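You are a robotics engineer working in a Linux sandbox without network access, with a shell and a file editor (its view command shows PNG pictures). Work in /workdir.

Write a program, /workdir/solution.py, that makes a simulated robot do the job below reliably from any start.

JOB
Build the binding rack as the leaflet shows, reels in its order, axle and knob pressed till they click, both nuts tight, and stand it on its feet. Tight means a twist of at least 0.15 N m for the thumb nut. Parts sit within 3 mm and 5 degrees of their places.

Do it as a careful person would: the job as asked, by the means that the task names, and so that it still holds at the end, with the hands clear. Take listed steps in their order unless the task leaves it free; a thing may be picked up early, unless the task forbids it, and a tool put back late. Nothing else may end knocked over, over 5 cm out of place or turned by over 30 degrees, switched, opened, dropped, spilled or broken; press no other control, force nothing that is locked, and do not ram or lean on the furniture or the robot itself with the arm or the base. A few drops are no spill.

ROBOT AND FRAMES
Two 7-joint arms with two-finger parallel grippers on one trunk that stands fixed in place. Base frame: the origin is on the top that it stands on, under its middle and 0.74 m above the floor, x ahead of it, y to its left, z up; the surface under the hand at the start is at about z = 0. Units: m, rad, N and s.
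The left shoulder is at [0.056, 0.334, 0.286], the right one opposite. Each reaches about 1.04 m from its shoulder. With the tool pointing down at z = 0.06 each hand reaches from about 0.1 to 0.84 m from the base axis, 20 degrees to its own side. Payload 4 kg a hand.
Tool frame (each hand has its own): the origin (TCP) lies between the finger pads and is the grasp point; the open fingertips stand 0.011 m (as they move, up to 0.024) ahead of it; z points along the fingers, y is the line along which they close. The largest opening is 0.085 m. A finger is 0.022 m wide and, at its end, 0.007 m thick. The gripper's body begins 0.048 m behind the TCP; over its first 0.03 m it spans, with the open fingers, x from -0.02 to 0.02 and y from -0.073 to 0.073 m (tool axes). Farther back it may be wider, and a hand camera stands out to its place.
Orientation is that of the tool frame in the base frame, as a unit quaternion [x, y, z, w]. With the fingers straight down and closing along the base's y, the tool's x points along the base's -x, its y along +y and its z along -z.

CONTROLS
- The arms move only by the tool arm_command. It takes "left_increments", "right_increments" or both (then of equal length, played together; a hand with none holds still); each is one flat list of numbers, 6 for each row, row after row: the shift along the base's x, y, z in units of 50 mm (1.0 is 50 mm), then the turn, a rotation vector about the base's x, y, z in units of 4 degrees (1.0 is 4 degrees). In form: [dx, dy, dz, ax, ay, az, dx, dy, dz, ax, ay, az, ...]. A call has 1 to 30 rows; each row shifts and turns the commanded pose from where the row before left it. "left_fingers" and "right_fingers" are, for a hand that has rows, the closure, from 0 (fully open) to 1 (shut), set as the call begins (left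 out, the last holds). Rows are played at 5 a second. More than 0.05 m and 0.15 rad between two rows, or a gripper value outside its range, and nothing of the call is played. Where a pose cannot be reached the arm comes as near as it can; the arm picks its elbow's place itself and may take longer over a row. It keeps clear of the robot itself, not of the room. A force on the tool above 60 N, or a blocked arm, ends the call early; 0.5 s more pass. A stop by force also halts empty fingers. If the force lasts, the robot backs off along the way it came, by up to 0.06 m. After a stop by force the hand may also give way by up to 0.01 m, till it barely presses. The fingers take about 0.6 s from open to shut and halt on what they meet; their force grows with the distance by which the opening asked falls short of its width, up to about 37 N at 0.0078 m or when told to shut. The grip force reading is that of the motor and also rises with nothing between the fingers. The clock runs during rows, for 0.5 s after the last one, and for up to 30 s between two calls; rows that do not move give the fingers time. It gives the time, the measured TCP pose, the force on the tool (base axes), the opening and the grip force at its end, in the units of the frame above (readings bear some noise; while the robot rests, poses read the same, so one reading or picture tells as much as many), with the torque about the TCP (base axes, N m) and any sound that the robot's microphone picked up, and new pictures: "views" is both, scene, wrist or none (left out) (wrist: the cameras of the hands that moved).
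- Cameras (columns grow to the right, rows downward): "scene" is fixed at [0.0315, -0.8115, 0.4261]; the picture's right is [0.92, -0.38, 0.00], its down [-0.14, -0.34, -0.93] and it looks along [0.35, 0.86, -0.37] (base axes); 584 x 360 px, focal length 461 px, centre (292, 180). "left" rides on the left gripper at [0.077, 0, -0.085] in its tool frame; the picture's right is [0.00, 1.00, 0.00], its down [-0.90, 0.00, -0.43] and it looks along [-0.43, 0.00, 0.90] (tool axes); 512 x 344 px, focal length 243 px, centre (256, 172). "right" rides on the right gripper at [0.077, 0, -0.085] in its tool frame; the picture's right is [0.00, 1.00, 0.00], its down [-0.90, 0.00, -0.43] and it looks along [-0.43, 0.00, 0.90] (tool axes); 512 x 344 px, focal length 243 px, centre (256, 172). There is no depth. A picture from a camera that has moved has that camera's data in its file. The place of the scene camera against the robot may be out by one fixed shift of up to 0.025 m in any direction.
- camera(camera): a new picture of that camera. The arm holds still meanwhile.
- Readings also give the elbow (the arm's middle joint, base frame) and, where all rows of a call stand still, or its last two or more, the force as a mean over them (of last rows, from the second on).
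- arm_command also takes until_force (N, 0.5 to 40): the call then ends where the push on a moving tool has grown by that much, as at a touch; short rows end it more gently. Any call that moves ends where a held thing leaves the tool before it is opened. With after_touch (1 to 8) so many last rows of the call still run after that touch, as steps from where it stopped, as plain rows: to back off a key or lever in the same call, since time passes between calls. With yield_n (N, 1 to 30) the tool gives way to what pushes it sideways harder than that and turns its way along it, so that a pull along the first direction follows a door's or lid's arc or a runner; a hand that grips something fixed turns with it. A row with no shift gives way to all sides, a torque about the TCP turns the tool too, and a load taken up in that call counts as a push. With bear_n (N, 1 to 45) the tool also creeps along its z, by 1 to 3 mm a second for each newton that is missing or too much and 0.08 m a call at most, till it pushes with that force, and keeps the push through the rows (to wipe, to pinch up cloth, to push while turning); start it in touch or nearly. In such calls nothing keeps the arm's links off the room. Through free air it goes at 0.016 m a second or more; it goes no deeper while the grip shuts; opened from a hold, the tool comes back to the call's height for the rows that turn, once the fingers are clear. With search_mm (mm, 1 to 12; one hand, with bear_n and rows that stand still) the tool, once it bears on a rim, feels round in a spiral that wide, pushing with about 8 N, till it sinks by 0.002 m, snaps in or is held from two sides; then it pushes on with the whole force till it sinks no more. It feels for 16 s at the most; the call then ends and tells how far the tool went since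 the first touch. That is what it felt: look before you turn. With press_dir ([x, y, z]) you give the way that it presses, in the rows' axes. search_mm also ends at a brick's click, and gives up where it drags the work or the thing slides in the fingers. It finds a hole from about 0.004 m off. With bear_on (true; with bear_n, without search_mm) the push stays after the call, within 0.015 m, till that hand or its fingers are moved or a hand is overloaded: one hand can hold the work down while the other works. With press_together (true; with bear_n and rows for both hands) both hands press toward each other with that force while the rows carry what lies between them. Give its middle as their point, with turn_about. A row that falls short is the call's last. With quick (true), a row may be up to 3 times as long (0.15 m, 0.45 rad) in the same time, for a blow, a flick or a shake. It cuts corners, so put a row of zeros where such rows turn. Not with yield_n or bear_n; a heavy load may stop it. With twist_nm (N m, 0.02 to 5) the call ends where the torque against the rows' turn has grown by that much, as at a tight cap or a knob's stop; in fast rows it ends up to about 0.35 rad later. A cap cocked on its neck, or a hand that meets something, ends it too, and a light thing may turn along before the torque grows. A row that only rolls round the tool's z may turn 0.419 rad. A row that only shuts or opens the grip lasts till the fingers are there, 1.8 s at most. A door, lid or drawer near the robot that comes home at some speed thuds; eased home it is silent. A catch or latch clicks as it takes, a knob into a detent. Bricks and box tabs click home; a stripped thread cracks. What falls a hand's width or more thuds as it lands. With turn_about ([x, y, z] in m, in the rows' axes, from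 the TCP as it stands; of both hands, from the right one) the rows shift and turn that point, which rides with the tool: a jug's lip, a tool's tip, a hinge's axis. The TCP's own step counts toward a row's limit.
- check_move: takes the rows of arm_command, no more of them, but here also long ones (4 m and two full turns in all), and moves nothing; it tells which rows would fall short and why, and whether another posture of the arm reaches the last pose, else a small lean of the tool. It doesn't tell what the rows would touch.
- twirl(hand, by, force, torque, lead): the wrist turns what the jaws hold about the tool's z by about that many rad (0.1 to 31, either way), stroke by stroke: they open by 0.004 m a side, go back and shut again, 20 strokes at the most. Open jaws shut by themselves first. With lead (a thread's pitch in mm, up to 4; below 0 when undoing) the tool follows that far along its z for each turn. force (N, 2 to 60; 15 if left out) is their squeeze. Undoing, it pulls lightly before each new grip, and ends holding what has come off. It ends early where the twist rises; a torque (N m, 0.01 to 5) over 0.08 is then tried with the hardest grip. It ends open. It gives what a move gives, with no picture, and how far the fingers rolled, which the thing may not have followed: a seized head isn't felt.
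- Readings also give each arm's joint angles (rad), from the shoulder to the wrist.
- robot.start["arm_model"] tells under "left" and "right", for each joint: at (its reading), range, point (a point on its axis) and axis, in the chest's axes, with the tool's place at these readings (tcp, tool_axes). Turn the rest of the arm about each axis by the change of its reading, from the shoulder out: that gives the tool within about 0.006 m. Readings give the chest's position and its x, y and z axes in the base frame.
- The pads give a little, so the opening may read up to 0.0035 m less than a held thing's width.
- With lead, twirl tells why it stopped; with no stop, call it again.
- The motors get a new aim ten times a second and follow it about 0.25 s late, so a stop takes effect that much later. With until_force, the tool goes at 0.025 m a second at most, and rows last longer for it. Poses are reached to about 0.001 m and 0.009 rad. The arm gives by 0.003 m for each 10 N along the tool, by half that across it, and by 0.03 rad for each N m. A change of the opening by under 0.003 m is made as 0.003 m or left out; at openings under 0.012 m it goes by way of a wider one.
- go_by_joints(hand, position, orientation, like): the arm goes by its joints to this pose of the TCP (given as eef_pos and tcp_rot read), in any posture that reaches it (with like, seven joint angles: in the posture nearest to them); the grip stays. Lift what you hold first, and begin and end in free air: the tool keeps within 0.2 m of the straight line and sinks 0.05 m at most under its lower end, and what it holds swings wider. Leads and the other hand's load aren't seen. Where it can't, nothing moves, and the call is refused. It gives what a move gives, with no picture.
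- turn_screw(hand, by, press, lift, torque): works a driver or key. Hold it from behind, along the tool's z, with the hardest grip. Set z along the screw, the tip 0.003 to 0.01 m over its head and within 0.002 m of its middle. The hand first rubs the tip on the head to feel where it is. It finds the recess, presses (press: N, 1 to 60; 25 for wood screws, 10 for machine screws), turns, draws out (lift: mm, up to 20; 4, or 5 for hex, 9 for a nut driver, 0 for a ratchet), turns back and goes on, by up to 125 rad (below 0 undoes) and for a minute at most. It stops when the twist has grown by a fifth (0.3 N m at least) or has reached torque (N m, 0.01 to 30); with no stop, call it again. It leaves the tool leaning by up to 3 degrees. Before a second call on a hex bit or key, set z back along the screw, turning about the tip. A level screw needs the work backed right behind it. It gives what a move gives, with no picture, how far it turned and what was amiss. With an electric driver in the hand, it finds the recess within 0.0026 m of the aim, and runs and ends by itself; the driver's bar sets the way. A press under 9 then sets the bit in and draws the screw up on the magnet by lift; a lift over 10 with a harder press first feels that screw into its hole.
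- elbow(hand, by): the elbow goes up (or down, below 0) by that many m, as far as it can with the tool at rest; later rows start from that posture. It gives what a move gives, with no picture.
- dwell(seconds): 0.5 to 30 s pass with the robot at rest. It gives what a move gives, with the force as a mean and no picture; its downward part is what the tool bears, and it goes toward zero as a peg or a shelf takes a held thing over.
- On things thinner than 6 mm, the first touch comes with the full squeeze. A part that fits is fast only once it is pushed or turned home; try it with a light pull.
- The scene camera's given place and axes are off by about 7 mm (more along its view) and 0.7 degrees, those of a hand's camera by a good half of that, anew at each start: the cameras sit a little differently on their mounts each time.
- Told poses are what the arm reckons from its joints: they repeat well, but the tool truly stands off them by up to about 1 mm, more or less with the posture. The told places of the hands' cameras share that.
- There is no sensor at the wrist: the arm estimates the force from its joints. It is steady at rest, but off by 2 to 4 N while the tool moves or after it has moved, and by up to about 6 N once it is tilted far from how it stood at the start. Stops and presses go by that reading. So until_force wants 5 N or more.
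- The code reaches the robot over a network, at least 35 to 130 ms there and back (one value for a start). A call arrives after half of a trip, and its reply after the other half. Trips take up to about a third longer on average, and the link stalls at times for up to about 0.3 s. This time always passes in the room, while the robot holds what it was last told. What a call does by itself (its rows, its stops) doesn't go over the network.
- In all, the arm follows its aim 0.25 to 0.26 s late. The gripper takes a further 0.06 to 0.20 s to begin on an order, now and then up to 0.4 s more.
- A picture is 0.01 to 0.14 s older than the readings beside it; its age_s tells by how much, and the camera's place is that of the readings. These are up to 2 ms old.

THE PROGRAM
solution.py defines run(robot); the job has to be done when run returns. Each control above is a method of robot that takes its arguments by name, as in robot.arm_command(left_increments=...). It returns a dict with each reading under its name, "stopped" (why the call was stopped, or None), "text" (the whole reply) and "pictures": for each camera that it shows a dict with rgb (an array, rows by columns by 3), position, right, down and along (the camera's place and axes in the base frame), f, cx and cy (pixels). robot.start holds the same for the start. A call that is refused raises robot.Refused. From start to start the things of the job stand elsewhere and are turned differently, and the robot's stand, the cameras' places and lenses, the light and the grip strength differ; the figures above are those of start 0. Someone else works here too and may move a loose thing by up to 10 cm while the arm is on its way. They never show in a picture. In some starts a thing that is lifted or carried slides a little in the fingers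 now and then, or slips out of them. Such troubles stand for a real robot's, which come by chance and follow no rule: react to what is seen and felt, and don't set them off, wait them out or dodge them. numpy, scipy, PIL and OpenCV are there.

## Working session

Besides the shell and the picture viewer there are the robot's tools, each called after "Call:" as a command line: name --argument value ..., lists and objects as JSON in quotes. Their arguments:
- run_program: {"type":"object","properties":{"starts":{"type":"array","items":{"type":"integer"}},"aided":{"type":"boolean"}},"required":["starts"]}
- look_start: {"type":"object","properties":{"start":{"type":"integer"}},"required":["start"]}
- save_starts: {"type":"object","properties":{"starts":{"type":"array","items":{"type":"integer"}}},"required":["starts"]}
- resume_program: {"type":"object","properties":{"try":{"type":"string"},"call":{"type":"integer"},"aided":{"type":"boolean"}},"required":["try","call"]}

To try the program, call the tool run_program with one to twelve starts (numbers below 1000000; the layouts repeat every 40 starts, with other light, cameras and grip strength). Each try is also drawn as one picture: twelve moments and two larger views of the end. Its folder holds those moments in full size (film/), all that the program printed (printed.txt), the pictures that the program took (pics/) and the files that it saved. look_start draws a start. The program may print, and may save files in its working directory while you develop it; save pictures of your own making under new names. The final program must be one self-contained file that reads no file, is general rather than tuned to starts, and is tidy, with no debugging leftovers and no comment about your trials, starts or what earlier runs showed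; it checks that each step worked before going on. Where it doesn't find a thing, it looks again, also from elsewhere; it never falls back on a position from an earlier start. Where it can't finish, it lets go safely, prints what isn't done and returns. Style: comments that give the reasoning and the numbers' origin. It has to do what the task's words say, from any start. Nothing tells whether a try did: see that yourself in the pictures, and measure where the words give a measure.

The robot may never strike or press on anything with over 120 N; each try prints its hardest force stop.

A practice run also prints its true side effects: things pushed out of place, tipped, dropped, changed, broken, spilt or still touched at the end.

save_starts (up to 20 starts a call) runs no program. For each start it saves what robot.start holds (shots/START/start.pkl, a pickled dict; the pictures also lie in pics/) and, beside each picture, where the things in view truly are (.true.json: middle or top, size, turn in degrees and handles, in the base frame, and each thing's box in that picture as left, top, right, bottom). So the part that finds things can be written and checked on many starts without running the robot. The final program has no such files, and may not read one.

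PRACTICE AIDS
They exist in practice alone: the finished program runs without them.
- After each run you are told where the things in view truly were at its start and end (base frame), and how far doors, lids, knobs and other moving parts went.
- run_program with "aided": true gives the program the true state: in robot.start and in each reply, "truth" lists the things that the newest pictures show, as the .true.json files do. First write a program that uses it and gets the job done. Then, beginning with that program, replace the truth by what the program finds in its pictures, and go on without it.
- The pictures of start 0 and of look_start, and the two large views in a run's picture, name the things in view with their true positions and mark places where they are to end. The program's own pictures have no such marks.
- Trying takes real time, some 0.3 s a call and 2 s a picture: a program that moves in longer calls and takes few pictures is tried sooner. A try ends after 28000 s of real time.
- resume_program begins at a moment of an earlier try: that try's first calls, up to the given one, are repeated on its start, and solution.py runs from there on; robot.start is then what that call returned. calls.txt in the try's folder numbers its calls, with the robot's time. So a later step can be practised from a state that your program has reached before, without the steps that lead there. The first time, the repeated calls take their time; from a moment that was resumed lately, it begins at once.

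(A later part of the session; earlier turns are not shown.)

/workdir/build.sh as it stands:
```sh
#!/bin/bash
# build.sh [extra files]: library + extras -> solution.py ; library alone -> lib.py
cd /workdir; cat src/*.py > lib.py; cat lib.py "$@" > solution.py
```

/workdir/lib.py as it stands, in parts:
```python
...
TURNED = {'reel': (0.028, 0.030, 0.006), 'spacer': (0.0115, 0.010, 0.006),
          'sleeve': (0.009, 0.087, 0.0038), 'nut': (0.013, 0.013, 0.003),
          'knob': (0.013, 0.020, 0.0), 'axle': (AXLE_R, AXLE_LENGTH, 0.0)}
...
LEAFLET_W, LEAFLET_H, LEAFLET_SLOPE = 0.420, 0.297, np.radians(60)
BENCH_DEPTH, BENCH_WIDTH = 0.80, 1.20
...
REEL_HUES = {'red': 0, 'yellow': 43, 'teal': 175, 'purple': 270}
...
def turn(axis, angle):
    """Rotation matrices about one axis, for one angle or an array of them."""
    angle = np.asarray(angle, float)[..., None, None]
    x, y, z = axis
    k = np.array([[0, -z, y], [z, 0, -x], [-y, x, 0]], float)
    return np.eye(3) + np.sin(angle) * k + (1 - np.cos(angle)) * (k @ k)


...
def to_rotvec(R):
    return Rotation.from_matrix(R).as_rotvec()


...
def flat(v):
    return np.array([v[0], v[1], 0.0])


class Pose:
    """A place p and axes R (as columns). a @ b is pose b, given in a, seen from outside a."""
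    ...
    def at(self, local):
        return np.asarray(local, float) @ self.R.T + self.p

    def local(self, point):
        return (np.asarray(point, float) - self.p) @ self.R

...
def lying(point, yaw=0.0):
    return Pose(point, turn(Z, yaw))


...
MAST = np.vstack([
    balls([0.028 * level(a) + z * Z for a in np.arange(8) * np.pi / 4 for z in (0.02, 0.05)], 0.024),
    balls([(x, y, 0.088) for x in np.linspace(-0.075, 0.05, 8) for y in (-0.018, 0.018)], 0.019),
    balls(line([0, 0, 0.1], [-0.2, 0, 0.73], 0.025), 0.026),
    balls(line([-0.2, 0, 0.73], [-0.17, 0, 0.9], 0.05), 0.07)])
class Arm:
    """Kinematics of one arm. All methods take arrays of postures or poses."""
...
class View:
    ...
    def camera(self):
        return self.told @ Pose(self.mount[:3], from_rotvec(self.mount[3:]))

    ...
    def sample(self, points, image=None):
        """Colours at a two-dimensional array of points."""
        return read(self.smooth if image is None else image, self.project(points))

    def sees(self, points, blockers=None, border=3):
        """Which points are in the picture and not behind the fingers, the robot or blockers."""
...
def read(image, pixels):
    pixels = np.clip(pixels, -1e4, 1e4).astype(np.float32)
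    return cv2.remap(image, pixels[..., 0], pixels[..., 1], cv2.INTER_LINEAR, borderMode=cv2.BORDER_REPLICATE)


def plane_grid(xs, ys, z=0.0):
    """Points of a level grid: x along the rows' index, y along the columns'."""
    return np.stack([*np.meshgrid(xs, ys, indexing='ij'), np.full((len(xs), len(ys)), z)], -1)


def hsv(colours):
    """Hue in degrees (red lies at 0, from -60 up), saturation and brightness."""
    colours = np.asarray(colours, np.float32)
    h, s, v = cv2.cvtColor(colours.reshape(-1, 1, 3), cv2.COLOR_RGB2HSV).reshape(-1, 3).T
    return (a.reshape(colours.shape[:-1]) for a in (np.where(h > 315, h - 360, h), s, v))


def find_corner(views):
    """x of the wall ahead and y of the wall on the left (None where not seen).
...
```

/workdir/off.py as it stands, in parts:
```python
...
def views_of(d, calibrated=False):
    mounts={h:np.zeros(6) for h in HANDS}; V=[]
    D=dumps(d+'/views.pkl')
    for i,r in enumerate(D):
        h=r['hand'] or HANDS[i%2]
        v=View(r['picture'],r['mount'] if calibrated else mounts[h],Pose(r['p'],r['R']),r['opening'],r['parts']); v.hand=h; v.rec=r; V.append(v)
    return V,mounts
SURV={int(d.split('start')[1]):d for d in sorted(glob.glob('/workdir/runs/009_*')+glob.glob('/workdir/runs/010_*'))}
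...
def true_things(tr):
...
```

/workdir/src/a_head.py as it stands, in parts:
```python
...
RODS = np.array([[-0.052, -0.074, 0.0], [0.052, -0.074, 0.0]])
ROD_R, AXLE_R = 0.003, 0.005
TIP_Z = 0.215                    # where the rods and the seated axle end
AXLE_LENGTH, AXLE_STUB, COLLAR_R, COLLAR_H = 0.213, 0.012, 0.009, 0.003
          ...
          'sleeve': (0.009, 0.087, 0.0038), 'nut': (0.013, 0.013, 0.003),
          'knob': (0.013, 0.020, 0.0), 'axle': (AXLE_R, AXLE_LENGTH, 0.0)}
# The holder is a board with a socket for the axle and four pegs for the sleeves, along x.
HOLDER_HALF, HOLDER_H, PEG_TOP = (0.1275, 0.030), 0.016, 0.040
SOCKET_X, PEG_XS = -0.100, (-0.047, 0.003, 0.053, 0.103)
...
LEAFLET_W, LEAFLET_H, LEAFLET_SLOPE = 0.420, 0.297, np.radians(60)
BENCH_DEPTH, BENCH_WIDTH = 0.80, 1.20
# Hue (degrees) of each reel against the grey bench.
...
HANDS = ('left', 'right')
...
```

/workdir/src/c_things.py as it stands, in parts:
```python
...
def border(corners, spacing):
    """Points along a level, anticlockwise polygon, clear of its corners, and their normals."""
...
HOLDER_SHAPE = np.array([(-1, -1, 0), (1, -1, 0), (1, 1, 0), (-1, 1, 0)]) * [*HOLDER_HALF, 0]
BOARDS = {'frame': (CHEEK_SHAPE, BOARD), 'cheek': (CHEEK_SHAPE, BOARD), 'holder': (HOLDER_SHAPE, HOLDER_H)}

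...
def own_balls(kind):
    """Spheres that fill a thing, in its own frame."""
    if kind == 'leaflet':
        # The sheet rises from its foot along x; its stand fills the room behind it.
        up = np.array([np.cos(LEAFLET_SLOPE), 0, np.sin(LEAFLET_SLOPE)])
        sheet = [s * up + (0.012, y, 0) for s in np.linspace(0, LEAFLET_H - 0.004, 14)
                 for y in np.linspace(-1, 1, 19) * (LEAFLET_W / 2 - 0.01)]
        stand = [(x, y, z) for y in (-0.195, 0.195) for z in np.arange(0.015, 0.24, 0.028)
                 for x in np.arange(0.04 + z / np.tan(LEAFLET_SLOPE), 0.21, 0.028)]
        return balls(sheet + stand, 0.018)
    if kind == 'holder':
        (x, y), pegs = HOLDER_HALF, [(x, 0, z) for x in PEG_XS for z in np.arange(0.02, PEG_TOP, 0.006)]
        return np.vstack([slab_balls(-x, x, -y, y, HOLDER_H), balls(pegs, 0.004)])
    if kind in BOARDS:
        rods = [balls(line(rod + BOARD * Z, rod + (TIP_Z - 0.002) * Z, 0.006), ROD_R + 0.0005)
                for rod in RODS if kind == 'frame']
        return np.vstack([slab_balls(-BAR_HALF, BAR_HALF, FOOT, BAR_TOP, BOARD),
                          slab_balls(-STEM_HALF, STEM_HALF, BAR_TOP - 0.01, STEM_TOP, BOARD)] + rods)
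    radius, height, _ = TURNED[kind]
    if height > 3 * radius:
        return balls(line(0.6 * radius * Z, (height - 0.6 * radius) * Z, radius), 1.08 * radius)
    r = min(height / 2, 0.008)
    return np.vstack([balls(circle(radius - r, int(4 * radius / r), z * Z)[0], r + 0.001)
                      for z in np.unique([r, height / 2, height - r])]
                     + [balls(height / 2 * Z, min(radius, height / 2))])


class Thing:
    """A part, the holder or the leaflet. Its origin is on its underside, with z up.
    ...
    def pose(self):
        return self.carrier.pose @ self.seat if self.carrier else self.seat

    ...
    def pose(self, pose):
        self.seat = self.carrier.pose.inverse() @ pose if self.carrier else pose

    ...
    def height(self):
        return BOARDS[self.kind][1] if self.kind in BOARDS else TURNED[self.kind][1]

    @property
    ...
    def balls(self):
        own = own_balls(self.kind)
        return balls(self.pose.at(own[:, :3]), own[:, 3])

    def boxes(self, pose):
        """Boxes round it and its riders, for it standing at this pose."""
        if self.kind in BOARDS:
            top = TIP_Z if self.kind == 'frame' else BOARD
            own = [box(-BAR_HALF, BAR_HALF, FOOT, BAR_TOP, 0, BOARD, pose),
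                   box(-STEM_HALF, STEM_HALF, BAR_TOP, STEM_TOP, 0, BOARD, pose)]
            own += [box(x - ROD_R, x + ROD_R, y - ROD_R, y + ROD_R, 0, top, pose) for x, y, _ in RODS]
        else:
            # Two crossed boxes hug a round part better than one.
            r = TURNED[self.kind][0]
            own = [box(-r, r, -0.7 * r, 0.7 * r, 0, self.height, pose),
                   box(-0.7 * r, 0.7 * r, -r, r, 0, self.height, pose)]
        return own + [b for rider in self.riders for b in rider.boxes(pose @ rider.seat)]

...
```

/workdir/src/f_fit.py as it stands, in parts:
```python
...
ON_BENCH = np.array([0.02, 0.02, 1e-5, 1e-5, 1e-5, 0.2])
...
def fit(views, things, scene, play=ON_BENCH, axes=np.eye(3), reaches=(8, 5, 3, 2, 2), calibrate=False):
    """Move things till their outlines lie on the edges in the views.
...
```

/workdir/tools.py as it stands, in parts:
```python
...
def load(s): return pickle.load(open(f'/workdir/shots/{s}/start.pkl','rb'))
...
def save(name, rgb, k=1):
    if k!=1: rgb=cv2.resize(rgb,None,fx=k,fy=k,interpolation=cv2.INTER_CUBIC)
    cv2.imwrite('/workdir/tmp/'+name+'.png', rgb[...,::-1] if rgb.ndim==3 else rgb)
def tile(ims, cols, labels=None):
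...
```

```bash
cd /workdir && python - <<'E'
s=open('src/c_things.py').read()
s=s.replace("""BOARDS = {""","""# The sheet's own frame (x to the right, y up the page) on its stand, which faces along -x.
SHEET = Pose((0, 0, 0), np.column_stack([-Y, turn(Y, -LEAFLET_SLOPE) @ X, turn(Y, -LEAFLET_SLOPE) @ Z]))
SHEET_SHAPE = np.array([(-0.5, 0, 0), (0.5, 0, 0), (0.5, 1, 0), (-0.5, 1, 0)]) * [LEAFLET_W, LEAFLET_H, 0]
BOARDS = {""")
s=s.replace("""        up = np.array([np.cos(LEAFLET_SLOPE), 0, np.sin(LEAFLET_SLOPE)])
        sheet = [s * up + (0.012, y, 0) for s in np.linspace(0, LEAFLET_H - 0.004, 14)
                 for y in np.linspace(-1, 1, 19) * (LEAFLET_W / 2 - 0.01)]
""","""        sheet = [SHEET.at((x, y, -0.010)) for y in np.linspace(0.008, LEAFLET_H - 0.008, 14)
                 for x in np.linspace(-1, 1, 19) * (LEAFLET_W / 2 - 0.01)]
""")
s=s.replace("""        return BOARDS[self.kind][1] if self.kind in BOARDS else TURNED[self.kind][1]
""","""        return {**BOARDS, **TURNED, 'leaflet': (0, 0)}[self.kind][1]
""")
s=s.replace("""        if self.kind in BOARDS:
            # A board's""","""        if self.kind == 'leaflet':
            points, out = border(SHEET_SHAPE, 0.01)
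            points, tangents, out = SHEET.at(points), np.cross(Z, out) @ SHEET.R.T, out @ SHEET.R.T
        elif self.kind in BOARDS:
            # A board's""")
open('src/c_things.py','w').write(s)
E
cat > src/g_find.py <<'E'
# ---------------------------------------------------------------- finding things by colour
CELL = 0.002


def spheres_of(things):
    return np.vstack([t.balls() for t in things if not t.lost] + [np.zeros((0, 4))])


def balanced(view):
    """The picture with the bench's grey set to 100, whatever the light and the colour cast."""
    _, saturation, bright = hsv(view.smooth[:200:4, ::4])
    grey = view.smooth[:200:4, ::4][(saturation < 0.25) & (bright > 50) & (bright < 200)]
    return view.smooth * (100 / np.median(grey, axis=0) if len(grey) > 200 else 0.85).astype(np.float32)


class Map:
    """A patch of the bench from above, at height z: the median of the views that see it.

    What stands higher shows at another place in each view, and so drops out.
    """

    def __init__(self, views, low, high, z, hiding):
        self.grid = plane_grid(np.arange(low[0], high[0], CELL), np.arange(low[1], high[1], CELL), z)
        size, hiding, layers = self.grid.shape[1::-1], spheres_of(hiding), []
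        coarse = cv2.resize(self.grid, (size[0] // 4, size[1] // 4), interpolation=cv2.INTER_AREA)
        for view in views:
            layers.append(view.sample(self.grid, balanced(view)))
            layers[-1][cv2.resize(view.sees(coarse, hiding).astype(np.float32), size) < 0.99] = np.inf
        layers = np.sort(layers, axis=0)
        count = np.isfinite(layers).sum(0, keepdims=True)
        self.seen = count[0, :, :, 0] > 0
        self.rgb = sum(np.take_along_axis(layers, k.clip(0), 0)[0] for k in ((count - 1) // 2, count // 2)) / 2
        self.rgb[~self.seen] = 100
        self.hue, self.saturation, self.bright = hsv(self.rgb)

    def mean(self, values, stencil):
        """Mean of values under a stencil laid on each cell, and the share of it that is seen."""
        def under(a):
            return cv2.filter2D(a.astype(np.float32), -1, (stencil / stencil.sum()).astype(np.float32),
                                borderType=cv2.BORDER_CONSTANT)
        share = under(self.seen)
        return under(values * self.seen) / np.maximum(share, 0.01), share

    def match(self, values, inside, outside):
        """How much more of values lies inside a shape than round it; 0 where little is seen."""
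        (within, share), (around, _) = self.mean(values, inside), self.mean(values, outside)
        return (within - around) * np.clip(share / 0.8, 0, 1)

    def peaks(self, score, least):
        """Cells of the local best scores, the best first."""
        top = (score == cv2.dilate(score, np.ones((21, 21)))) & (score > least)
        return sorted(zip(*np.nonzero(top)), key=lambda cell: -score[cell])


def ring(inner, outer):
    reach = int(outer / CELL)
    distance = np.hypot(*np.mgrid[-reach:reach + 1, -reach:reach + 1]) * CELL
    return (distance >= inner) & (distance <= outer)


def find_boards(bench, kind):
    """Boards of this shape, by their light wood: (score, thing), the best first."""
    wood = (bench.hue > 15) & (bench.hue < 39) & (bench.saturation > 0.3) & (bench.saturation < 0.75)
    shape, reach, best, best_yaw = BOARDS[kind][0], 75, np.zeros(wood.shape, np.float32), np.zeros(wood.shape)
    for yaw in np.radians(np.arange(0, 180 if kind == 'holder' else 360, 6)):
        inside = np.zeros((2 * reach + 1,) * 2, np.uint8)
        cv2.fillPoly(inside, [np.round(lying(0 * Z, yaw).at(shape)[:, 1::-1] / CELL + reach).astype(np.int32)], 1)
        score = bench.match(wood, inside, cv2.dilate(inside, ring(0, 0.016).astype(np.uint8)) - inside)
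        best_yaw[score > best] = yaw
        best = np.maximum(best, score)
    return [(best[cell], Thing(kind, lying(flat(bench.grid[cell]), best_yaw[cell])))
            for cell in bench.peaks(best, 0.45)]


def has_colour(hue, saturation, colour):
    return (np.abs(hue - REEL_HUES[colour]) < {'red': 13, 'yellow': 9}.get(colour, 25)) & (saturation > 0.3)


def find_reels(bench):
    found = []
    for colour in REEL_HUES:
        score = bench.match(has_colour(bench.hue, bench.saturation, colour), ring(0.008, 0.027), ring(0.042, 0.054))
        found += [(score[cell], Thing('reel', lying(flat(bench.grid[cell])), colour))
                  for cell in bench.peaks(score, 0.45)]
    return found


def find_small_parts(bench):
    """Spacers, nuts and the knob: spots that differ from the bench round them.

    Against the bench, brass has at least 1.5 times as much green as blue. A spacer has
    at least 1.14 times as much red as green, and the knob is just dark.
    """
    rgb = bench.rgb.clip(1, 255)
    ratio = rgb / cv2.medianBlur(rgb.astype(np.uint8), 29)
    score = bench.match(np.minimum(np.abs(np.log(ratio)).max(2) / 0.35, 1), ring(0, 0.011), ring(0.021, 0.029))
    tints = np.dstack([bench.mean(ratio[..., k], ring(0, 0.010))[0] for k in range(3)])
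    found = []
    for cell in bench.peaks(score, 0.6):
        red, green, blue = tints[cell]
        if green > 1.35 * blue or green < 0.75:
            kind = 'nut' if green > 1.35 * blue else 'spacer' if red > 1.075 * green else 'knob'
            found.append((score[cell], Thing(kind, lying(flat(bench.grid[cell])))))
    return found


def find_leaflet(bench):
    """The sheet's foot is a straight step from grey bench to white paper."""
    paper = (bench.bright > 118) & (bench.saturation < 0.25)
    inside = np.zeros((21, int(LEAFLET_W / CELL) + 41))
    inside[10:, 20:-20] = 1
    score = bench.match(paper, inside, 1 - inside)
    return [(score[cell], Thing('leaflet', lying(flat(bench.grid[cell])))) for cell in bench.peaks(score, 0.3)]


E
./build.sh; cat > tmp/t4.py <<'E'
from off import *
ims=[]
for s in SURV:
    V,M=views_of(SURV[s]); c=np.array(find_corner(V)); t0=time.process_time()
    B=Map(V,c-(0.79,1.17),c-0.005,0.0,[])
    L=find_leaflet(B); l=L[0][1]; p0=l.pose.p.copy()
    T=true_things(V[-1].rec['truth']); F=[t for t in T if t.kind not in('axle','sleeve')]
    fit(V,F,T,reaches=(8,6,4,3,2),calibrate=True)
    r=fit(V,[l],[],play=np.array([0.03,0.03,0.01,0.05,0.05,0.05]),reaches=(12,8,5,3,2))
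    print(s,c,np.round([a for a,_ in L],2),p0,l.pose.p-[*c,0],to_rotvec(l.pose.R),np.round(r[0][1],2),'%.1f'%(time.process_time()-t0))
    G=(l.pose@SHEET).at(plane_grid(np.arange(-0.21,0.21,0.001),np.arange(0.297,0,-0.001)).transpose(1,0,2))
    A=[]
    for v in V:
        a=v.sample(G,balanced(v)); a[~v.sees(G)]=np.nan
        if (l.pose@SHEET).local(v.camera.p)[2]>0.2: A.append(a)
    ims.append((np.nan_to_num(np.nanmedian(A,axis=0))*1.3).clip(0,255).astype(np.uint8))
save('a',tile(ims[:9],3,list(SURV)))
E
./py tmp/t4.py 2>&1 | grep -v -i warn
```

```text
  ims.append((np.nan_to_num(np.nanmedian(A,axis=0))*1.3).clip(0,255).astype(np.uint8))
  return np.nanmean(a, axis, out=out, keepdims=keepdims)
0 [0.745 0.64 ] [0.7  0.7  0.7  0.7  0.7  0.7  0.7  0.7  0.7  0.7  0.7  0.7  0.7  0.7  0.7  0.7  0.7  0.7  0.7  0.7  0.7  0.7  0.7  0.46 0.46 0.46 0.46 0.46 0.46 0.46 0.45 0.45 0.45
 0.45 0.45 0.45 0.45 0.42 0.42 0.42 0.42 0.42 0.42 0.42 0.42 0.42 0.42 0.42 0.42 0.42 0.42 0.42 0.42 0.42 0.42 0.42 0.42 0.42 0.42 0.42 0.42 0.42 0.42 0.42 0.42 0.42
 0.42 0.42 0.42 0.42 0.42 0.42 0.42 0.42 0.42 0.42 0.42 0.42 0.42 0.42 0.42 0.42 0.42 0.42 0.42 0.42 0.42 0.42 0.42 0.42 0.42 0.42 0.42 0.42 0.42 0.42 0.42 0.42 0.42
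 0.42 0.42 0.42 0.42 0.42 0.42 0.42 0.42 0.42 0.42 0.42 0.42 0.42 0.42 0.42 0.42 0.42 0.42 0.33] [ 0.529 -0.054  0.   ] [-0.2177 -0.7046  0.0076] [-0.029   0.0571 -0.0113] 0.6 0.8
10 [0.695 0.495] [0.95 0.94 0.94 0.94 0.94 0.94 0.94 0.94 0.94 0.94 0.66 0.66 0.57 0.57 0.56 0.53 0.53 0.38 0.3 ] [-0.095 -0.245  0.   ] [-0.8019 -0.7245  0.0024] [ 0.0067 -0.003  -0.0006] 0.91 0.7
1 [0.645 0.745] [0.6  0.52 0.52 0.52 0.52 0.52 0.52 0.52 0.52 0.52 0.52 0.52 0.45 0.4  0.38 0.33 0.31 0.31 0.31 0.31 0.31 0.31 0.31 0.31 0.31 0.31 0.31 0.31 0.31 0.31 0.31 0.31 0.31
 0.31 0.31 0.31 0.31 0.31 0.31 0.31 0.31 0.31 0.31 0.31 0.31 0.31 0.31 0.31 0.31 0.31 0.31 0.31 0.31 0.31 0.31 0.31 0.31 0.31 0.31 0.31 0.31 0.31 0.31 0.31 0.31 0.31
 0.31 0.31 0.31 0.31] [0.439 0.053 0.   ] [-0.208  -0.6933  0.009 ] [-0.0011  0.0153  0.0018] 0.95 0.7
12 [0.745 0.745] [0.64 0.64 0.64 0.64 0.64 0.64 0.64 0.64 0.64 0.64 0.36 0.35 0.33] [0.537 0.059 0.   ] [-0.214  -0.6783  0.0085] [-0.0062  0.0121 -0.0082] 0.98 0.8
13 [0.695 0.495] [0.57 0.52 0.52 0.52 0.5  0.45 0.45 0.45 0.45 0.45 0.45 0.45 0.45 0.45 0.45 0.45 0.45 0.45 0.44 0.41 0.4  0.4  0.4  0.4  0.4  0.4  0.4  0.4  0.4 ] [ 0.491 -0.193  0.   ] [-0.2084 -0.693   0.0085] [0.0008 0.0106 0.0002] 0.97 0.7
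14 [0.75 0.75] [0.59 0.59 0.59 0.59 0.59 0.59 0.59 0.33 0.33 0.33 0.33 0.33 0.33 0.33 0.33 0.33 0.33 0.33 0.33 0.33 0.33 0.33 0.33 0.33 0.33 0.33 0.33 0.33 0.33 0.33 0.33 0.33 0.33
 0.33 0.33 0.33 0.33 0.33 0.33 0.33 0.33 0.33 0.33 0.33] [0.522 0.056 0.   ] [-0.2336 -0.6861  0.009 ] [-0.0032  0.0173  0.0293] 0.97 0.7
17 [0.745 0.445] [0.6  0.6  0.6  0.6  0.41 0.38 0.35 0.34 0.34 0.32 0.31] [ 0.517 -0.251  0.   ] [-0.2325 -0.6913  0.0055] [ 0.0006 -0.0008  0.0214] 0.99 0.7
2 [0.745 0.65 ] [0.68 0.68 0.68 0.68 0.68 0.68 0.68 0.68 0.45 0.38 0.38 0.38 0.38 0.38 0.38 0.38 0.38 0.38 0.38 0.38 0.38 0.38 0.38 0.38 0.38 0.38 0.38 0.38 0.38 0.38 0.38 0.38 0.38
 0.38 0.38 0.38 0.38 0.38 0.38 0.38 0.38 0.38 0.38 0.38 0.38 0.38 0.38 0.38 0.38 0.38 0.38 0.38 0.38 0.38 0.38 0.38 0.38 0.38 0.38 0.38 0.38 0.38 0.38 0.38 0.38 0.38
 0.38 0.38 0.38 0.38 0.38 0.38 0.38 0.38 0.37 0.37 0.37 0.37 0.37 0.37 0.37 0.37 0.37 0.37 0.37 0.34 0.34 0.34 0.34 0.34 0.34 0.34 0.34 0.34 0.34 0.34 0.34 0.34 0.3 ] [0.535 0.02  0.   ] [-0.2139 -0.6221  0.0073] [0.0001 0.0163 0.0082] 0.97 0.7
22 [0.695 0.605] [0.69 0.53 0.52 0.36 0.31 0.31 0.31 0.31 0.31 0.31 0.31 0.31 0.31 0.31 0.31 0.31 0.31 0.31 0.31] [ 0.469 -0.081  0.   ] [-0.2259 -0.6804  0.0088] [ 0.0012  0.0167 -0.0173] 0.99 0.8
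3 [0.745 0.695] [0.49 0.49 0.49 0.49 0.49 0.49 0.49 0.49 0.49 0.49 0.49 0.49 0.49 0.49 0.49 0.49 0.49 0.49 0.49 0.49 0.49 0.49 0.49 0.49 0.49 0.4  0.39 0.35 0.35 0.35 0.35 0.35 0.35
 0.35 0.35 0.35 0.35 0.35 0.35 0.35 0.35 0.35 0.35 0.35 0.35 0.35 0.35 0.35 0.35 0.35 0.35 0.35 0.35 0.35 0.35 0.35 0.35 0.35 0.35 0.35 0.35 0.35 0.35 0.35 0.35 0.35
 0.35 0.35 0.35 0.35 0.35 0.35 0.35 0.35 0.35] [ 0.531 -0.005  0.   ] [-0.222  -0.7104  0.0073] [-0.0281 -0.0695 -0.0569] 0.57 0.7
4 [0.75 0.69] [0.59 0.59 0.59 0.59 0.57 0.45 0.45 0.45 0.45 0.45 0.45 0.45 0.42 0.42 0.42 0.42 0.42 0.42 0.42 0.42 0.42 0.42 0.42 0.42 0.42 0.42 0.42 0.42 0.42 0.42 0.42 0.42 0.42
 0.42 0.42 0.42 0.42 0.42 0.42 0.42 0.42 0.42 0.42 0.42 0.42 0.42 0.42 0.42 0.41 0.41 0.41 0.41 0.41 0.41 0.41 0.41 0.41 0.41 0.41 0.41 0.41 0.41 0.41 0.41 0.41 0.41
 0.41 0.41 0.41 0.41 0.41 0.41 0.41 0.41 0.41 0.41 0.41 0.41 0.41 0.41 0.41 0.41 0.41 0.31 0.31 0.31 0.31 0.31 0.31 0.31 0.31 0.31 0.31 0.31 0.31 0.31 0.31 0.31 0.31
 0.31 0.31 0.31 0.31 0.31 0.31 0.31 0.31 0.31 0.31 0.31 0.31 0.31 0.31 0.31 0.31 0.31 0.31 0.31 0.31 0.31 0.31 0.31 0.31 0.31 0.31 0.31 0.31 0.31 0.31 0.31 0.31 0.31
 0.31] [0.532 0.006 0.   ] [-0.2194 -0.679   0.005 ] [ 0.0004 -0.0088 -0.0242] 0.95 0.7
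6 [0.695 0.695] [0.72 0.71 0.71 0.7  0.7  0.7  0.7  0.7  0.7  0.7  0.7  0.61 0.61 0.61 0.61 0.61 0.61 0.61 0.61 0.61 0.61 0.61 0.61 0.61 0.61 0.61 0.61 0.61 0.61 0.39 0.35 0.34 0.34
 0.34 0.34 0.34 0.34 0.34 0.34 0.34 0.3 ] [-0.095 -0.263  0.   ] [-0.8026 -0.9172  0.0052] [ 0.1624  0.0318 -0.1552] 0.63 0.7
7 [0.65  0.635] [0.73 0.73 0.73 0.73 0.73 0.73 0.73 0.73 0.73 0.73 0.73 0.73 0.73 0.73 0.73 0.73 0.73 0.53 0.47 0.47 0.47 0.47 0.32] [ 0.44  -0.089  0.   ] [-0.2106 -0.7269  0.0038] [0.0047 0.0827 0.0234] 0.27 0.7
9 [0.74  0.645] [0.74 0.74 0.74 0.74 0.74 0.74 0.58 0.4  0.4  0.4  0.4  0.4  0.4  0.4  0.4  0.39 0.39 0.39 0.39 0.39 0.39 0.39 0.39 0.39 0.39 0.39 0.39 0.39 0.39 0.34 0.34 0.34 0.34
 0.34 0.34 0.34 0.34 0.34 0.34 0.34 0.34 0.34 0.34 0.34 0.34 0.34 0.34 0.34 0.34 0.34 0.32 0.32 0.32 0.32 0.32 0.32 0.32 0.32 0.32 0.32 0.32 0.32 0.32 0.32 0.32 0.32
 0.32 0.32 0.32 0.32 0.32 0.31 0.31 0.31 0.31 0.31 0.31 0.31 0.31 0.31 0.31 0.31 0.31 0.31 0.31 0.31 0.31 0.31 0.31 0.31 0.31 0.31] [ 0.546 -0.065  0.   ] [-0.2014 -0.6922  0.0053] [0.0026 0.0037 0.0048] 1.0 0.7
Traceback (most recent call last):
  File "/workdir/tmp/t4.py", line 17, in <module>
    save('a',tile(ims[:9],3,list(SURV)))
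             ~~~~^^^^^^^^^^^^^^^^^^^^^^
  File "/workdir/tools.py", line 8, in tile
    h=max(i.shape[0] for i in ims); w=max(i.shape[1] for i in ims)
  File "/workdir/tools.py", line 8, in <genexpr>
    h=max(i.shape[0] for i in ims); w=max(i.shape[1] for i in ims)
          ~~~~~~~^^^
IndexError: tuple index out of range
```

View /workdir/tmp/a.png

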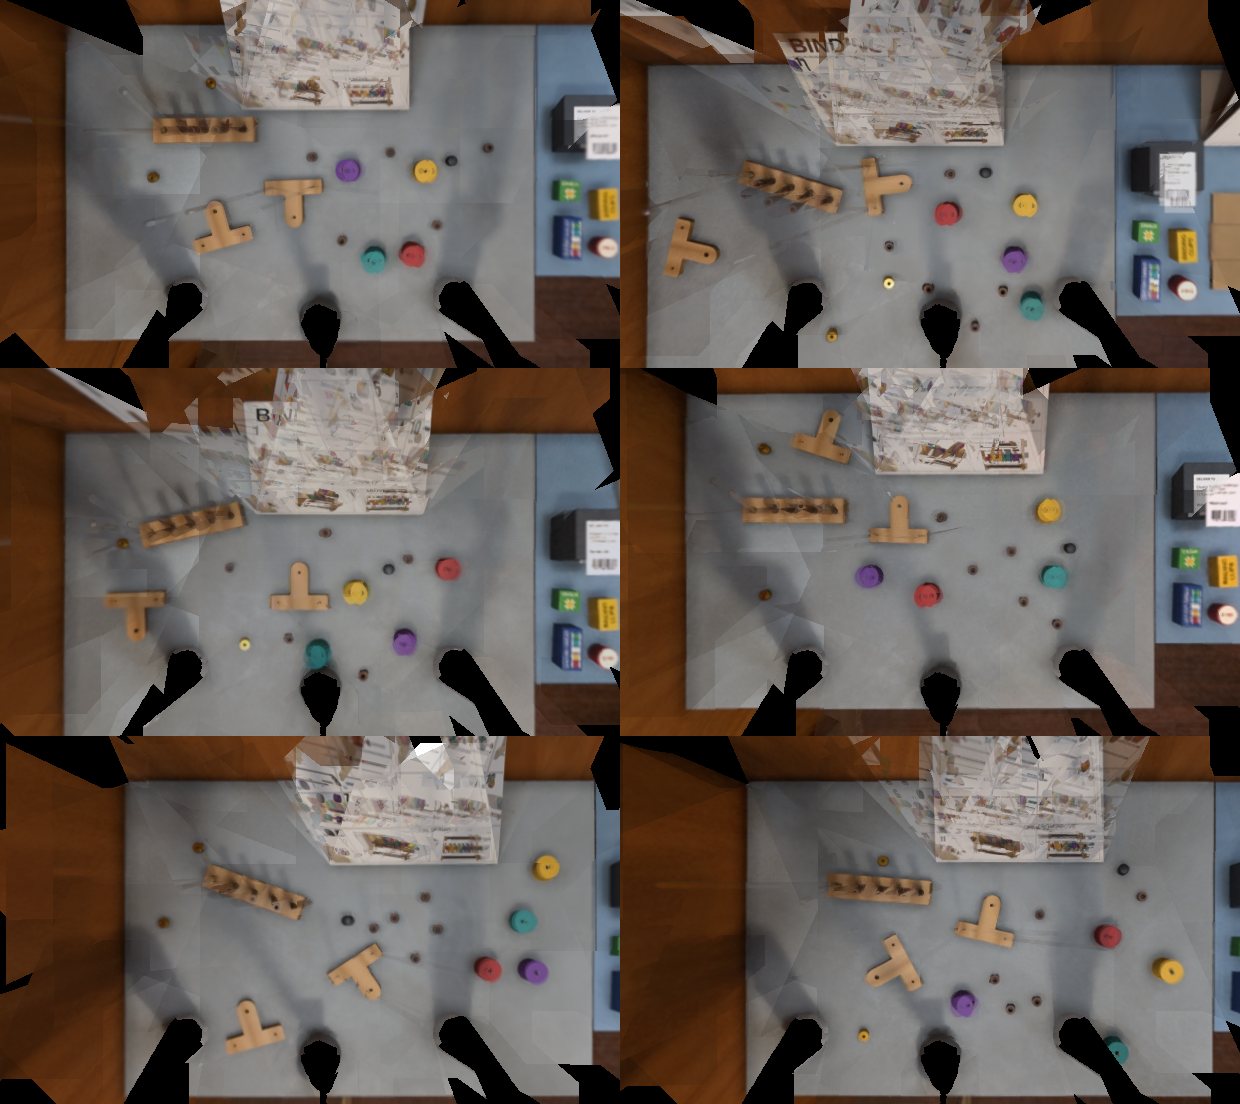

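```bash
cd /workdir && python - <<'E'
s=open('src/g_find.py').read()
i=s.index('def find_leaflet')
s=s[:i]+'''def find_leaflet(views, corner):
    """Slide the sheet's border along the wall ahead till it is white inside and darker outside."""
    places = plane_grid(corner[0] - np.arange(0.15, 0.30, 0.006),
                        corner[1] - np.arange(0.2, BENCH_WIDTH - 0.2, 0.006)).reshape(-1, 3)
    points, out = border(SHEET_SHAPE, 0.03)
    score = np.zeros(len(places))
    for view in views:
        white = balanced(view).min(2)
        inside, outside = (view.sample(places[:, None] + SHEET.at(points + k * out), white) for k in (-0.007, 0.007))
        score += np.clip(inside - outside, -40, 40).mean(1)
    return Thing('leaflet', lying(places[score.argmax()]))


'''
open('src/g_find.py','w').write(s)
s=open('src/c_things.py').read()
s=s.replace("SHEET = Pose((0, 0, 0),","SHEET = Pose((0, 0, 0.007),")
open('src/c_things.py','w').write(s)
E
./build.sh; cat > tmp/t4.py <<'E'
from off import *
import warnings; warnings.simplefilter('ignore')
ims=[]
for s in SURV:
    V,M=views_of(SURV[s]); c=np.array(find_corner(V)); t0=time.process_time()
    l=find_leaflet(V,c); p0=l.pose.p.copy(); t1=time.process_time()
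    T=true_things(V[-1].rec['truth']); F=[t for t in T if t.kind not in('axle','sleeve')]
    fit(V,F,T,reaches=(8,6,4,3,2),calibrate=True)
    r=fit(V,[l],[],play=np.array([0.02,0.02,0.005,0.002,0.02,0.05]),reaches=(10,8,5,3,2))
    print(s,(l.pose.p-p0).round(3),(l.pose.p-[*c,0]).round(3),to_rotvec(l.pose.R).round(3),np.round(r[0][1],2),'%.1f'%(t1-t0))
    G=(l.pose@SHEET).at(plane_grid(np.arange(-0.21,0.21,0.001),np.arange(0.297,0,-0.001)).transpose(1,0,2))
    A=[]
    for v in V:
        a=v.sample(G,balanced(v)); a[~v.sees(G)]=np.nan
        if (l.pose@SHEET).local(v.camera.p)[2]>0.2: A.append(a)
    ims.append((np.nan_to_num(np.nanmedian(A,axis=0))*1.3).clip(0,255).astype(np.uint8))
save('a',tile(ims[:12],3,list(SURV)))
E
./py tmp/t4.py 2>&1 | tail -20
```

```text
0 [ 0.005 -0.002  0.002] [-0.217 -0.652  0.002] [-0.     0.013 -0.   ] 0.97 0.2
10 [ 0.003  0.001 -0.001] [-0.213 -0.727 -0.001] [ 0.001 -0.003  0.008] 0.98 0.2
1 [ 0.002 -0.001  0.002] [-0.208 -0.693  0.002] [-0.001  0.015  0.002] 0.95 0.2
12 [ 0.002 -0.004  0.001] [-0.214 -0.678  0.001] [-0.001  0.012 -0.007] 0.99 0.2
13 [ 0.002 -0.001  0.002] [-0.208 -0.693  0.002] [ 0.    0.01 -0.  ] 0.96 0.2
14 [ 0.    -0.006  0.002] [-0.234 -0.686  0.002] [-0.001  0.016  0.03 ] 0.96 0.2
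17 [ 0.001 -0.005 -0.001] [-0.233 -0.691 -0.001] [ 0.    -0.001  0.021] 0.99 0.2
2 [ 0.002 -0.002 -0.   ] [-0.214 -0.622 -0.   ] [0.    0.014 0.008] 0.97 0.2
22 [ 0.002 -0.     0.002] [-0.226 -0.68   0.002] [ 0.001  0.016 -0.017] 0.99 0.2
3 [-0.002  0.002 -0.002] [-0.218 -0.66  -0.002] [-0.    -0.008 -0.049] 0.93 0.2
4 [ 0.003  0.001 -0.001] [-0.219 -0.679 -0.001] [-0.    -0.005 -0.024] 0.96 0.2
6 [ 0.003 -0.008  0.001] [-0.213 -0.772  0.001] [-0.001  0.018 -0.001] 0.99 0.2
7 [ 0.003 -0.002  0.001] [-0.213 -0.682  0.001] [-0.002  0.007 -0.001] 0.87 0.2
9 [-0.003  0.006 -0.002] [-0.201 -0.692 -0.002] [0.001 0.004 0.004] 1.0 0.2
```

View /workdir/tmp/a.png

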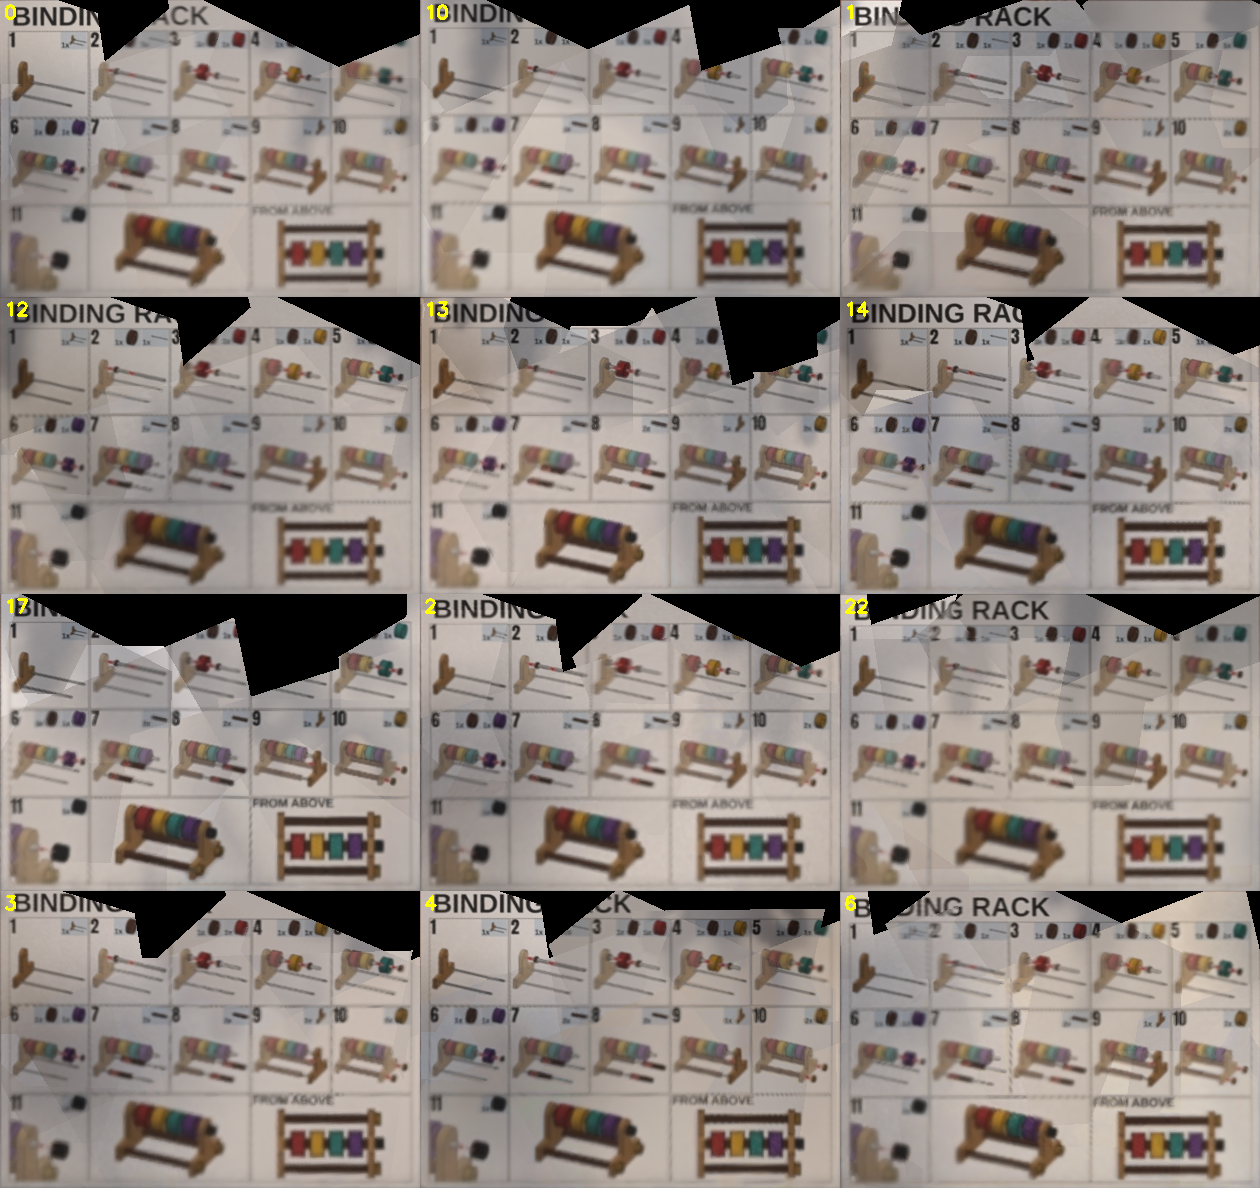

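```bash
cd /workdir && python - <<'E'
s=open('src/a_head.py').read()
s=s.replace("""          'knob': (0.013, 0.020, 0.0), 'axle': (AXLE_R, AXLE_LENGTH, 0.0)}""","""          'knob': (0.013, 0.020, 0.0), 'axle': (AXLE_R, AXLE_LENGTH, 0.0),
          'rod': (ROD_R, TIP_Z, 0.0)}""")
s=s.replace("BENCH_DEPTH, BENCH_WIDTH = 0.80, 1.20","BENCH_DEPTH, BENCH_WIDTH = 0.79, 1.17\n# Where its view from above shows the four reels, from the fixed cheek to the knob.\nLEAFLET_REELS = [(0.088 + 0.0193 * k, 0.044, 0) for k in range(4)]")
open('src/a_head.py','w').write(s)
s=open('src/g_find.py').read()
s=s.replace("""        top = (score == cv2.dilate(score, np.ones((21, 21)))) & (score > least)
        return sorted(zip(*np.nonzero(top)), key=lambda cell: -score[cell])
""","""        top, cells = (score == cv2.dilate(score, np.ones((21, 21)))) & (score > least), []
        for cell in sorted(zip(*np.nonzero(top)), key=lambda cell: -score[cell]):
            if all(np.hypot(*np.subtract(cell, better)) > 10 for better in cells):
                cells.append(cell)
        return cells
""")
s+='''def read_leaflet(views, leaflet):
    """The reels' colours in their order, or None if the views leave any doubt."""
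    sheet, colours = leaflet.pose @ SHEET, list(REEL_HUES)
    spots = sheet.at(np.array(LEAFLET_REELS)[:, None] + [(0, y, 0) for y in (-0.006, 0, 0.006)])
    votes = np.zeros((4, 4))
    for view in views:
        hue, saturation, _ = hsv(view.sample(spots, balanced(view)))
        seen = view.sees(spots) & (sheet.local(view.camera.p)[2] > 0.1)
        for k, colour in enumerate(colours):
            votes[:, k] += (seen & has_colour(hue, saturation + 0.05, colour)).sum(1)
    first, second = np.sort(votes)[:, :-3:-1].T
    if len(set(votes.argmax(1))) == 4 and (first >= 3 + 2 * second).all():
        return [colours[k] for k in votes.argmax(1)]
    return None


def support(views, thing, scene):
    """The share of a thing's outline that lies on edges just where it is thought to be."""
    pose = thing.pose
    count, share = fit(views, [thing], scene, play=ON_BENCH.clip(max=0.001), reaches=(2.5,))[0]
    thing.pose = pose
    return share * min(1, count / 12)


def holder_seats():
    return [('axle', Pose((SOCKET_X, 0, HOLDER_H - AXLE_STUB)))] + [
        ('sleeve', Pose((x, 0, HOLDER_H))) for x in PEG_XS]


def room_taken(thing, others, gap=0.0):
    """Whether a thing would stand where one of these things, or sets of spheres, is."""
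    own = thing.balls()
    cloud = np.vstack([o if isinstance(o, np.ndarray) else o.balls() for o in others] + [np.zeros((0, 4))])
    apart = np.linalg.norm(own[:, None, :3] - cloud[:, :3], axis=2) - own[:, 3:] - cloud[:, 3]
    return bool((apart < gap).any())


def detect(views, low, high, kinds, known, robot_parts):
    """Things of these kinds that stand on the bench between two corners, besides the known.

    Colour proposes them; they count once their outline fits. The likeliest come first.
    """
    tall = [t for t in known if t.height > 0.05 or t.kind in ('frame', 'leaflet')]
    proposals = []
    if kinds & {'frame', 'cheek', 'holder', 'reel'}:
        bench = Map(views, low, high, 0.015, tall)
        proposals += find_reels(bench) if 'reel' in kinds else []
        proposals += find_boards(bench, 'holder') if 'holder' in kinds else []
        proposals += find_boards(bench, 'cheek') if kinds & {'frame', 'cheek'} else []
    if kinds & {'spacer', 'nut', 'knob'}:
        proposals += find_small_parts(Map(views, low, high, 0.008, tall))
    found = []
    for _, thing in sorted(proposals, key=lambda proposal: -proposal[0]):
        if room_taken(thing, known + found + [robot_parts], -0.012):
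            continue
        count, share = fit(views, [thing], known, reaches=(6, 4, 3, 2))[0]
        if count >= 12 and share > 0.45:
            found.append(thing)
    return found


'''
open('src/g_find.py','w').write(s)
E
./build.sh; cat > tmp/t5.py <<'E'
from off import *
for s in SURV:
    V,M=views_of(SURV[s]); c=np.array(find_corner(V)); t0=time.process_time()
    st=pickle.load(open(SURV[s]+'/start.pkl','rb')); RP=np.vstack([MAST]+[Arm(st,h).column for h in HANDS])
    l=find_leaflet(V,c); fit(V,[l],[],reaches=(10,6,4))
    lo,hi=c-(BENCH_DEPTH,BENCH_WIDTH),c-0.005
    A=detect(V,lo,hi,{'reel','cheek','holder'},[l],RP)
    fit(V,A,A+[l],reaches=(8,6,4,3),calibrate=True); r=fit(V,[l],[],reaches=(5,3,2))
    msg=[]
    for t in A:
        if t.kind=='cheek': msg.append(np.mean([support(V,Thing('rod',t.pose@Pose(r)),[l]) for r in RODS]))
    for t in A:
        if t.kind=='holder':
            sc=[np.mean([support(V,Thing(k,t.pose@lying(0*Z,y)@p),[l]) for k,p in holder_seats()]) for y in (0,np.pi)]; msg+=sc
            t.pose=t.pose@lying(0*Z,np.pi*np.argmax(sc)); R=[Thing(k,t.pose@p) for k,p in holder_seats()]
    B=detect(V,lo,hi,{'spacer','nut','knob'},[l]+A+R,RP)
    r=fit(V,A+B,A+B+R+[l],reaches=(4,3,2,2),calibrate=True)
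    print(s,''.join(t.kind[0] for t in A+B),''.join(x[0] for x in read_leaflet(V,l) or ['-']),np.round(msg,2),'minshare %.2f'%min(a[1] for a in r),'%.1fs'%(time.process_time()-t0))
E
./py tmp/t5.py 2>&1 | tail -20
```

```text
0 rrrhcssssnskn rytp [0.81 0.36 0.77] minshare 0.85 4.6s
10 rrrchsssknssnskk rytp [0.14 0.42 0.87] minshare 0.45 4.4s
1 rrhccsskssnns rytp [0.8  0.2  0.49 0.88] minshare 0.85 4.2s
12 rrrcchssssknsn rytp [0.77 0.22 0.47 0.88] minshare 0.85 4.3s
13 rrrccsssssnkns rytp [0.83 0.19] minshare 0.67 4.2s
14 rrrchssssnkns rytp [0.15 0.48 0.84] minshare 0.93 4.4s
17 rrhccssnsknssskk rytp [0.19 0.83 0.43 0.84] minshare 0.52 4.5s
2 ssss rytp [] minshare 0.91 3.8s
22 rsssssknnsks rytp [] minshare 0.42 3.8s
3 rrhssssnksnn rytp [0.51 0.82] minshare 0.58 4.0s
4 rrrhccsssnksnss rytp [0.15 0.86 0.44 0.79] minshare 0.52 3.7s
6 csssssknn rytp [0.59] minshare 0.89 3.4s
7 rrrccssssksnnss rytp [0.72 0.16] minshare 0.54 4.1s
9 rhccssssksnnk rytp [0.8  0.17 0.44 0.8 ] minshare 0.57 4.1s
```

```bash
cd /workdir && cat > tmp/t6.py <<'E'
from off import *
for s in (0,2,22):
    V,M=views_of(SURV[s]); c=np.array(find_corner(V))
    l=find_leaflet(V,c); fit(V,[l],[],reaches=(10,6,4))
    lo,hi=c-(BENCH_DEPTH,BENCH_WIDTH),c-0.005
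    B=Map(V,lo,hi,0.015,[l])
    for sc,t in find_reels(B)+find_boards(B,'holder')+find_boards(B,'cheek'):
        p=t.pose.p.copy(); r=fit(V,[t],[l],reaches=(6,4,3,2))[0]
        print(s,t.name,'%.2f'%sc,p[:2].round(3),r[0],'%.2f'%r[1])
E
./py tmp/t6.py 2>&1 | tail -40
```

```text
0 red reel 1.00 [ 0.161 -0.232] 250 0.42
0 yellow reel 1.00 [ 0.371 -0.262] 250 0.48
0 teal reel 1.00 [ 0.149 -0.134] 251 0.56
0 purple reel 1.00 [ 0.373 -0.072] 309 0.62
0 holder 0.94 [0.473 0.286] 545 0.47
0 cheek 0.88 [0.277 0.262] 730 0.43
0 cheek 0.85 [0.257 0.066] 761 0.55
0 cheek 0.61 [0.189 0.284] 731 0.29
0 cheek 0.61 [0.337 0.022] 748 0.28
0 cheek 0.60 [0.213 0.196] 731 0.26
0 cheek 0.60 [0.335 0.11 ] 753 0.29
0 cheek 0.46 [0.135 0.22 ] 700 0.26
0 cheek 0.46 [0.405 0.064] 797 0.36
2 red reel 1.00 [ 0.215 -0.154] 274 0.41
2 yellow reel 1.00 [ 0.211 -0.07 ] 250 0.44
2 teal reel 1.00 [ 0.305 -0.25 ] 228 0.37
2 purple reel 1.00 [ 0.389 -0.258] 250 0.44
2 holder 0.90 [0.411 0.382] 608 0.35
2 cheek 0.87 [0.217 0.118] 785 0.40
2 cheek 0.86 [0.423 0.084] 807 0.43
2 cheek 0.62 [0.137 0.156] 795 0.25
2 cheek 0.62 [0.145 0.064] 785 0.26
2 cheek 0.61 [0.347 0.034] 805 0.23
2 cheek 0.58 [0.345 0.132] 807 0.24
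2 cheek 0.46 [0.071 0.1  ] 711 0.27
22 red reel 1.00 [ 0.441 -0.445] 217 0.45
22 yellow reel 0.99 [ 0.199 -0.377] 178 0.45
22 teal reel 0.98 [ 0.023 -0.211] 179 0.39
22 purple reel 0.99 [ 0.103 -0.045] 246 0.39
22 holder 0.89 [0.435 0.285] 723 0.30
22 cheek 0.85 [0.267 0.029] 788 0.35
22 cheek 0.81 [0.271 0.291] 816 0.36
22 cheek 0.61 [0.191 0.079] 789 0.25
22 cheek 0.61 [0.183 0.265] 803 0.24
22 cheek 0.59 [0.281 0.119] 789 0.26
22 cheek 0.57 [0.267 0.197] 816 0.25
```

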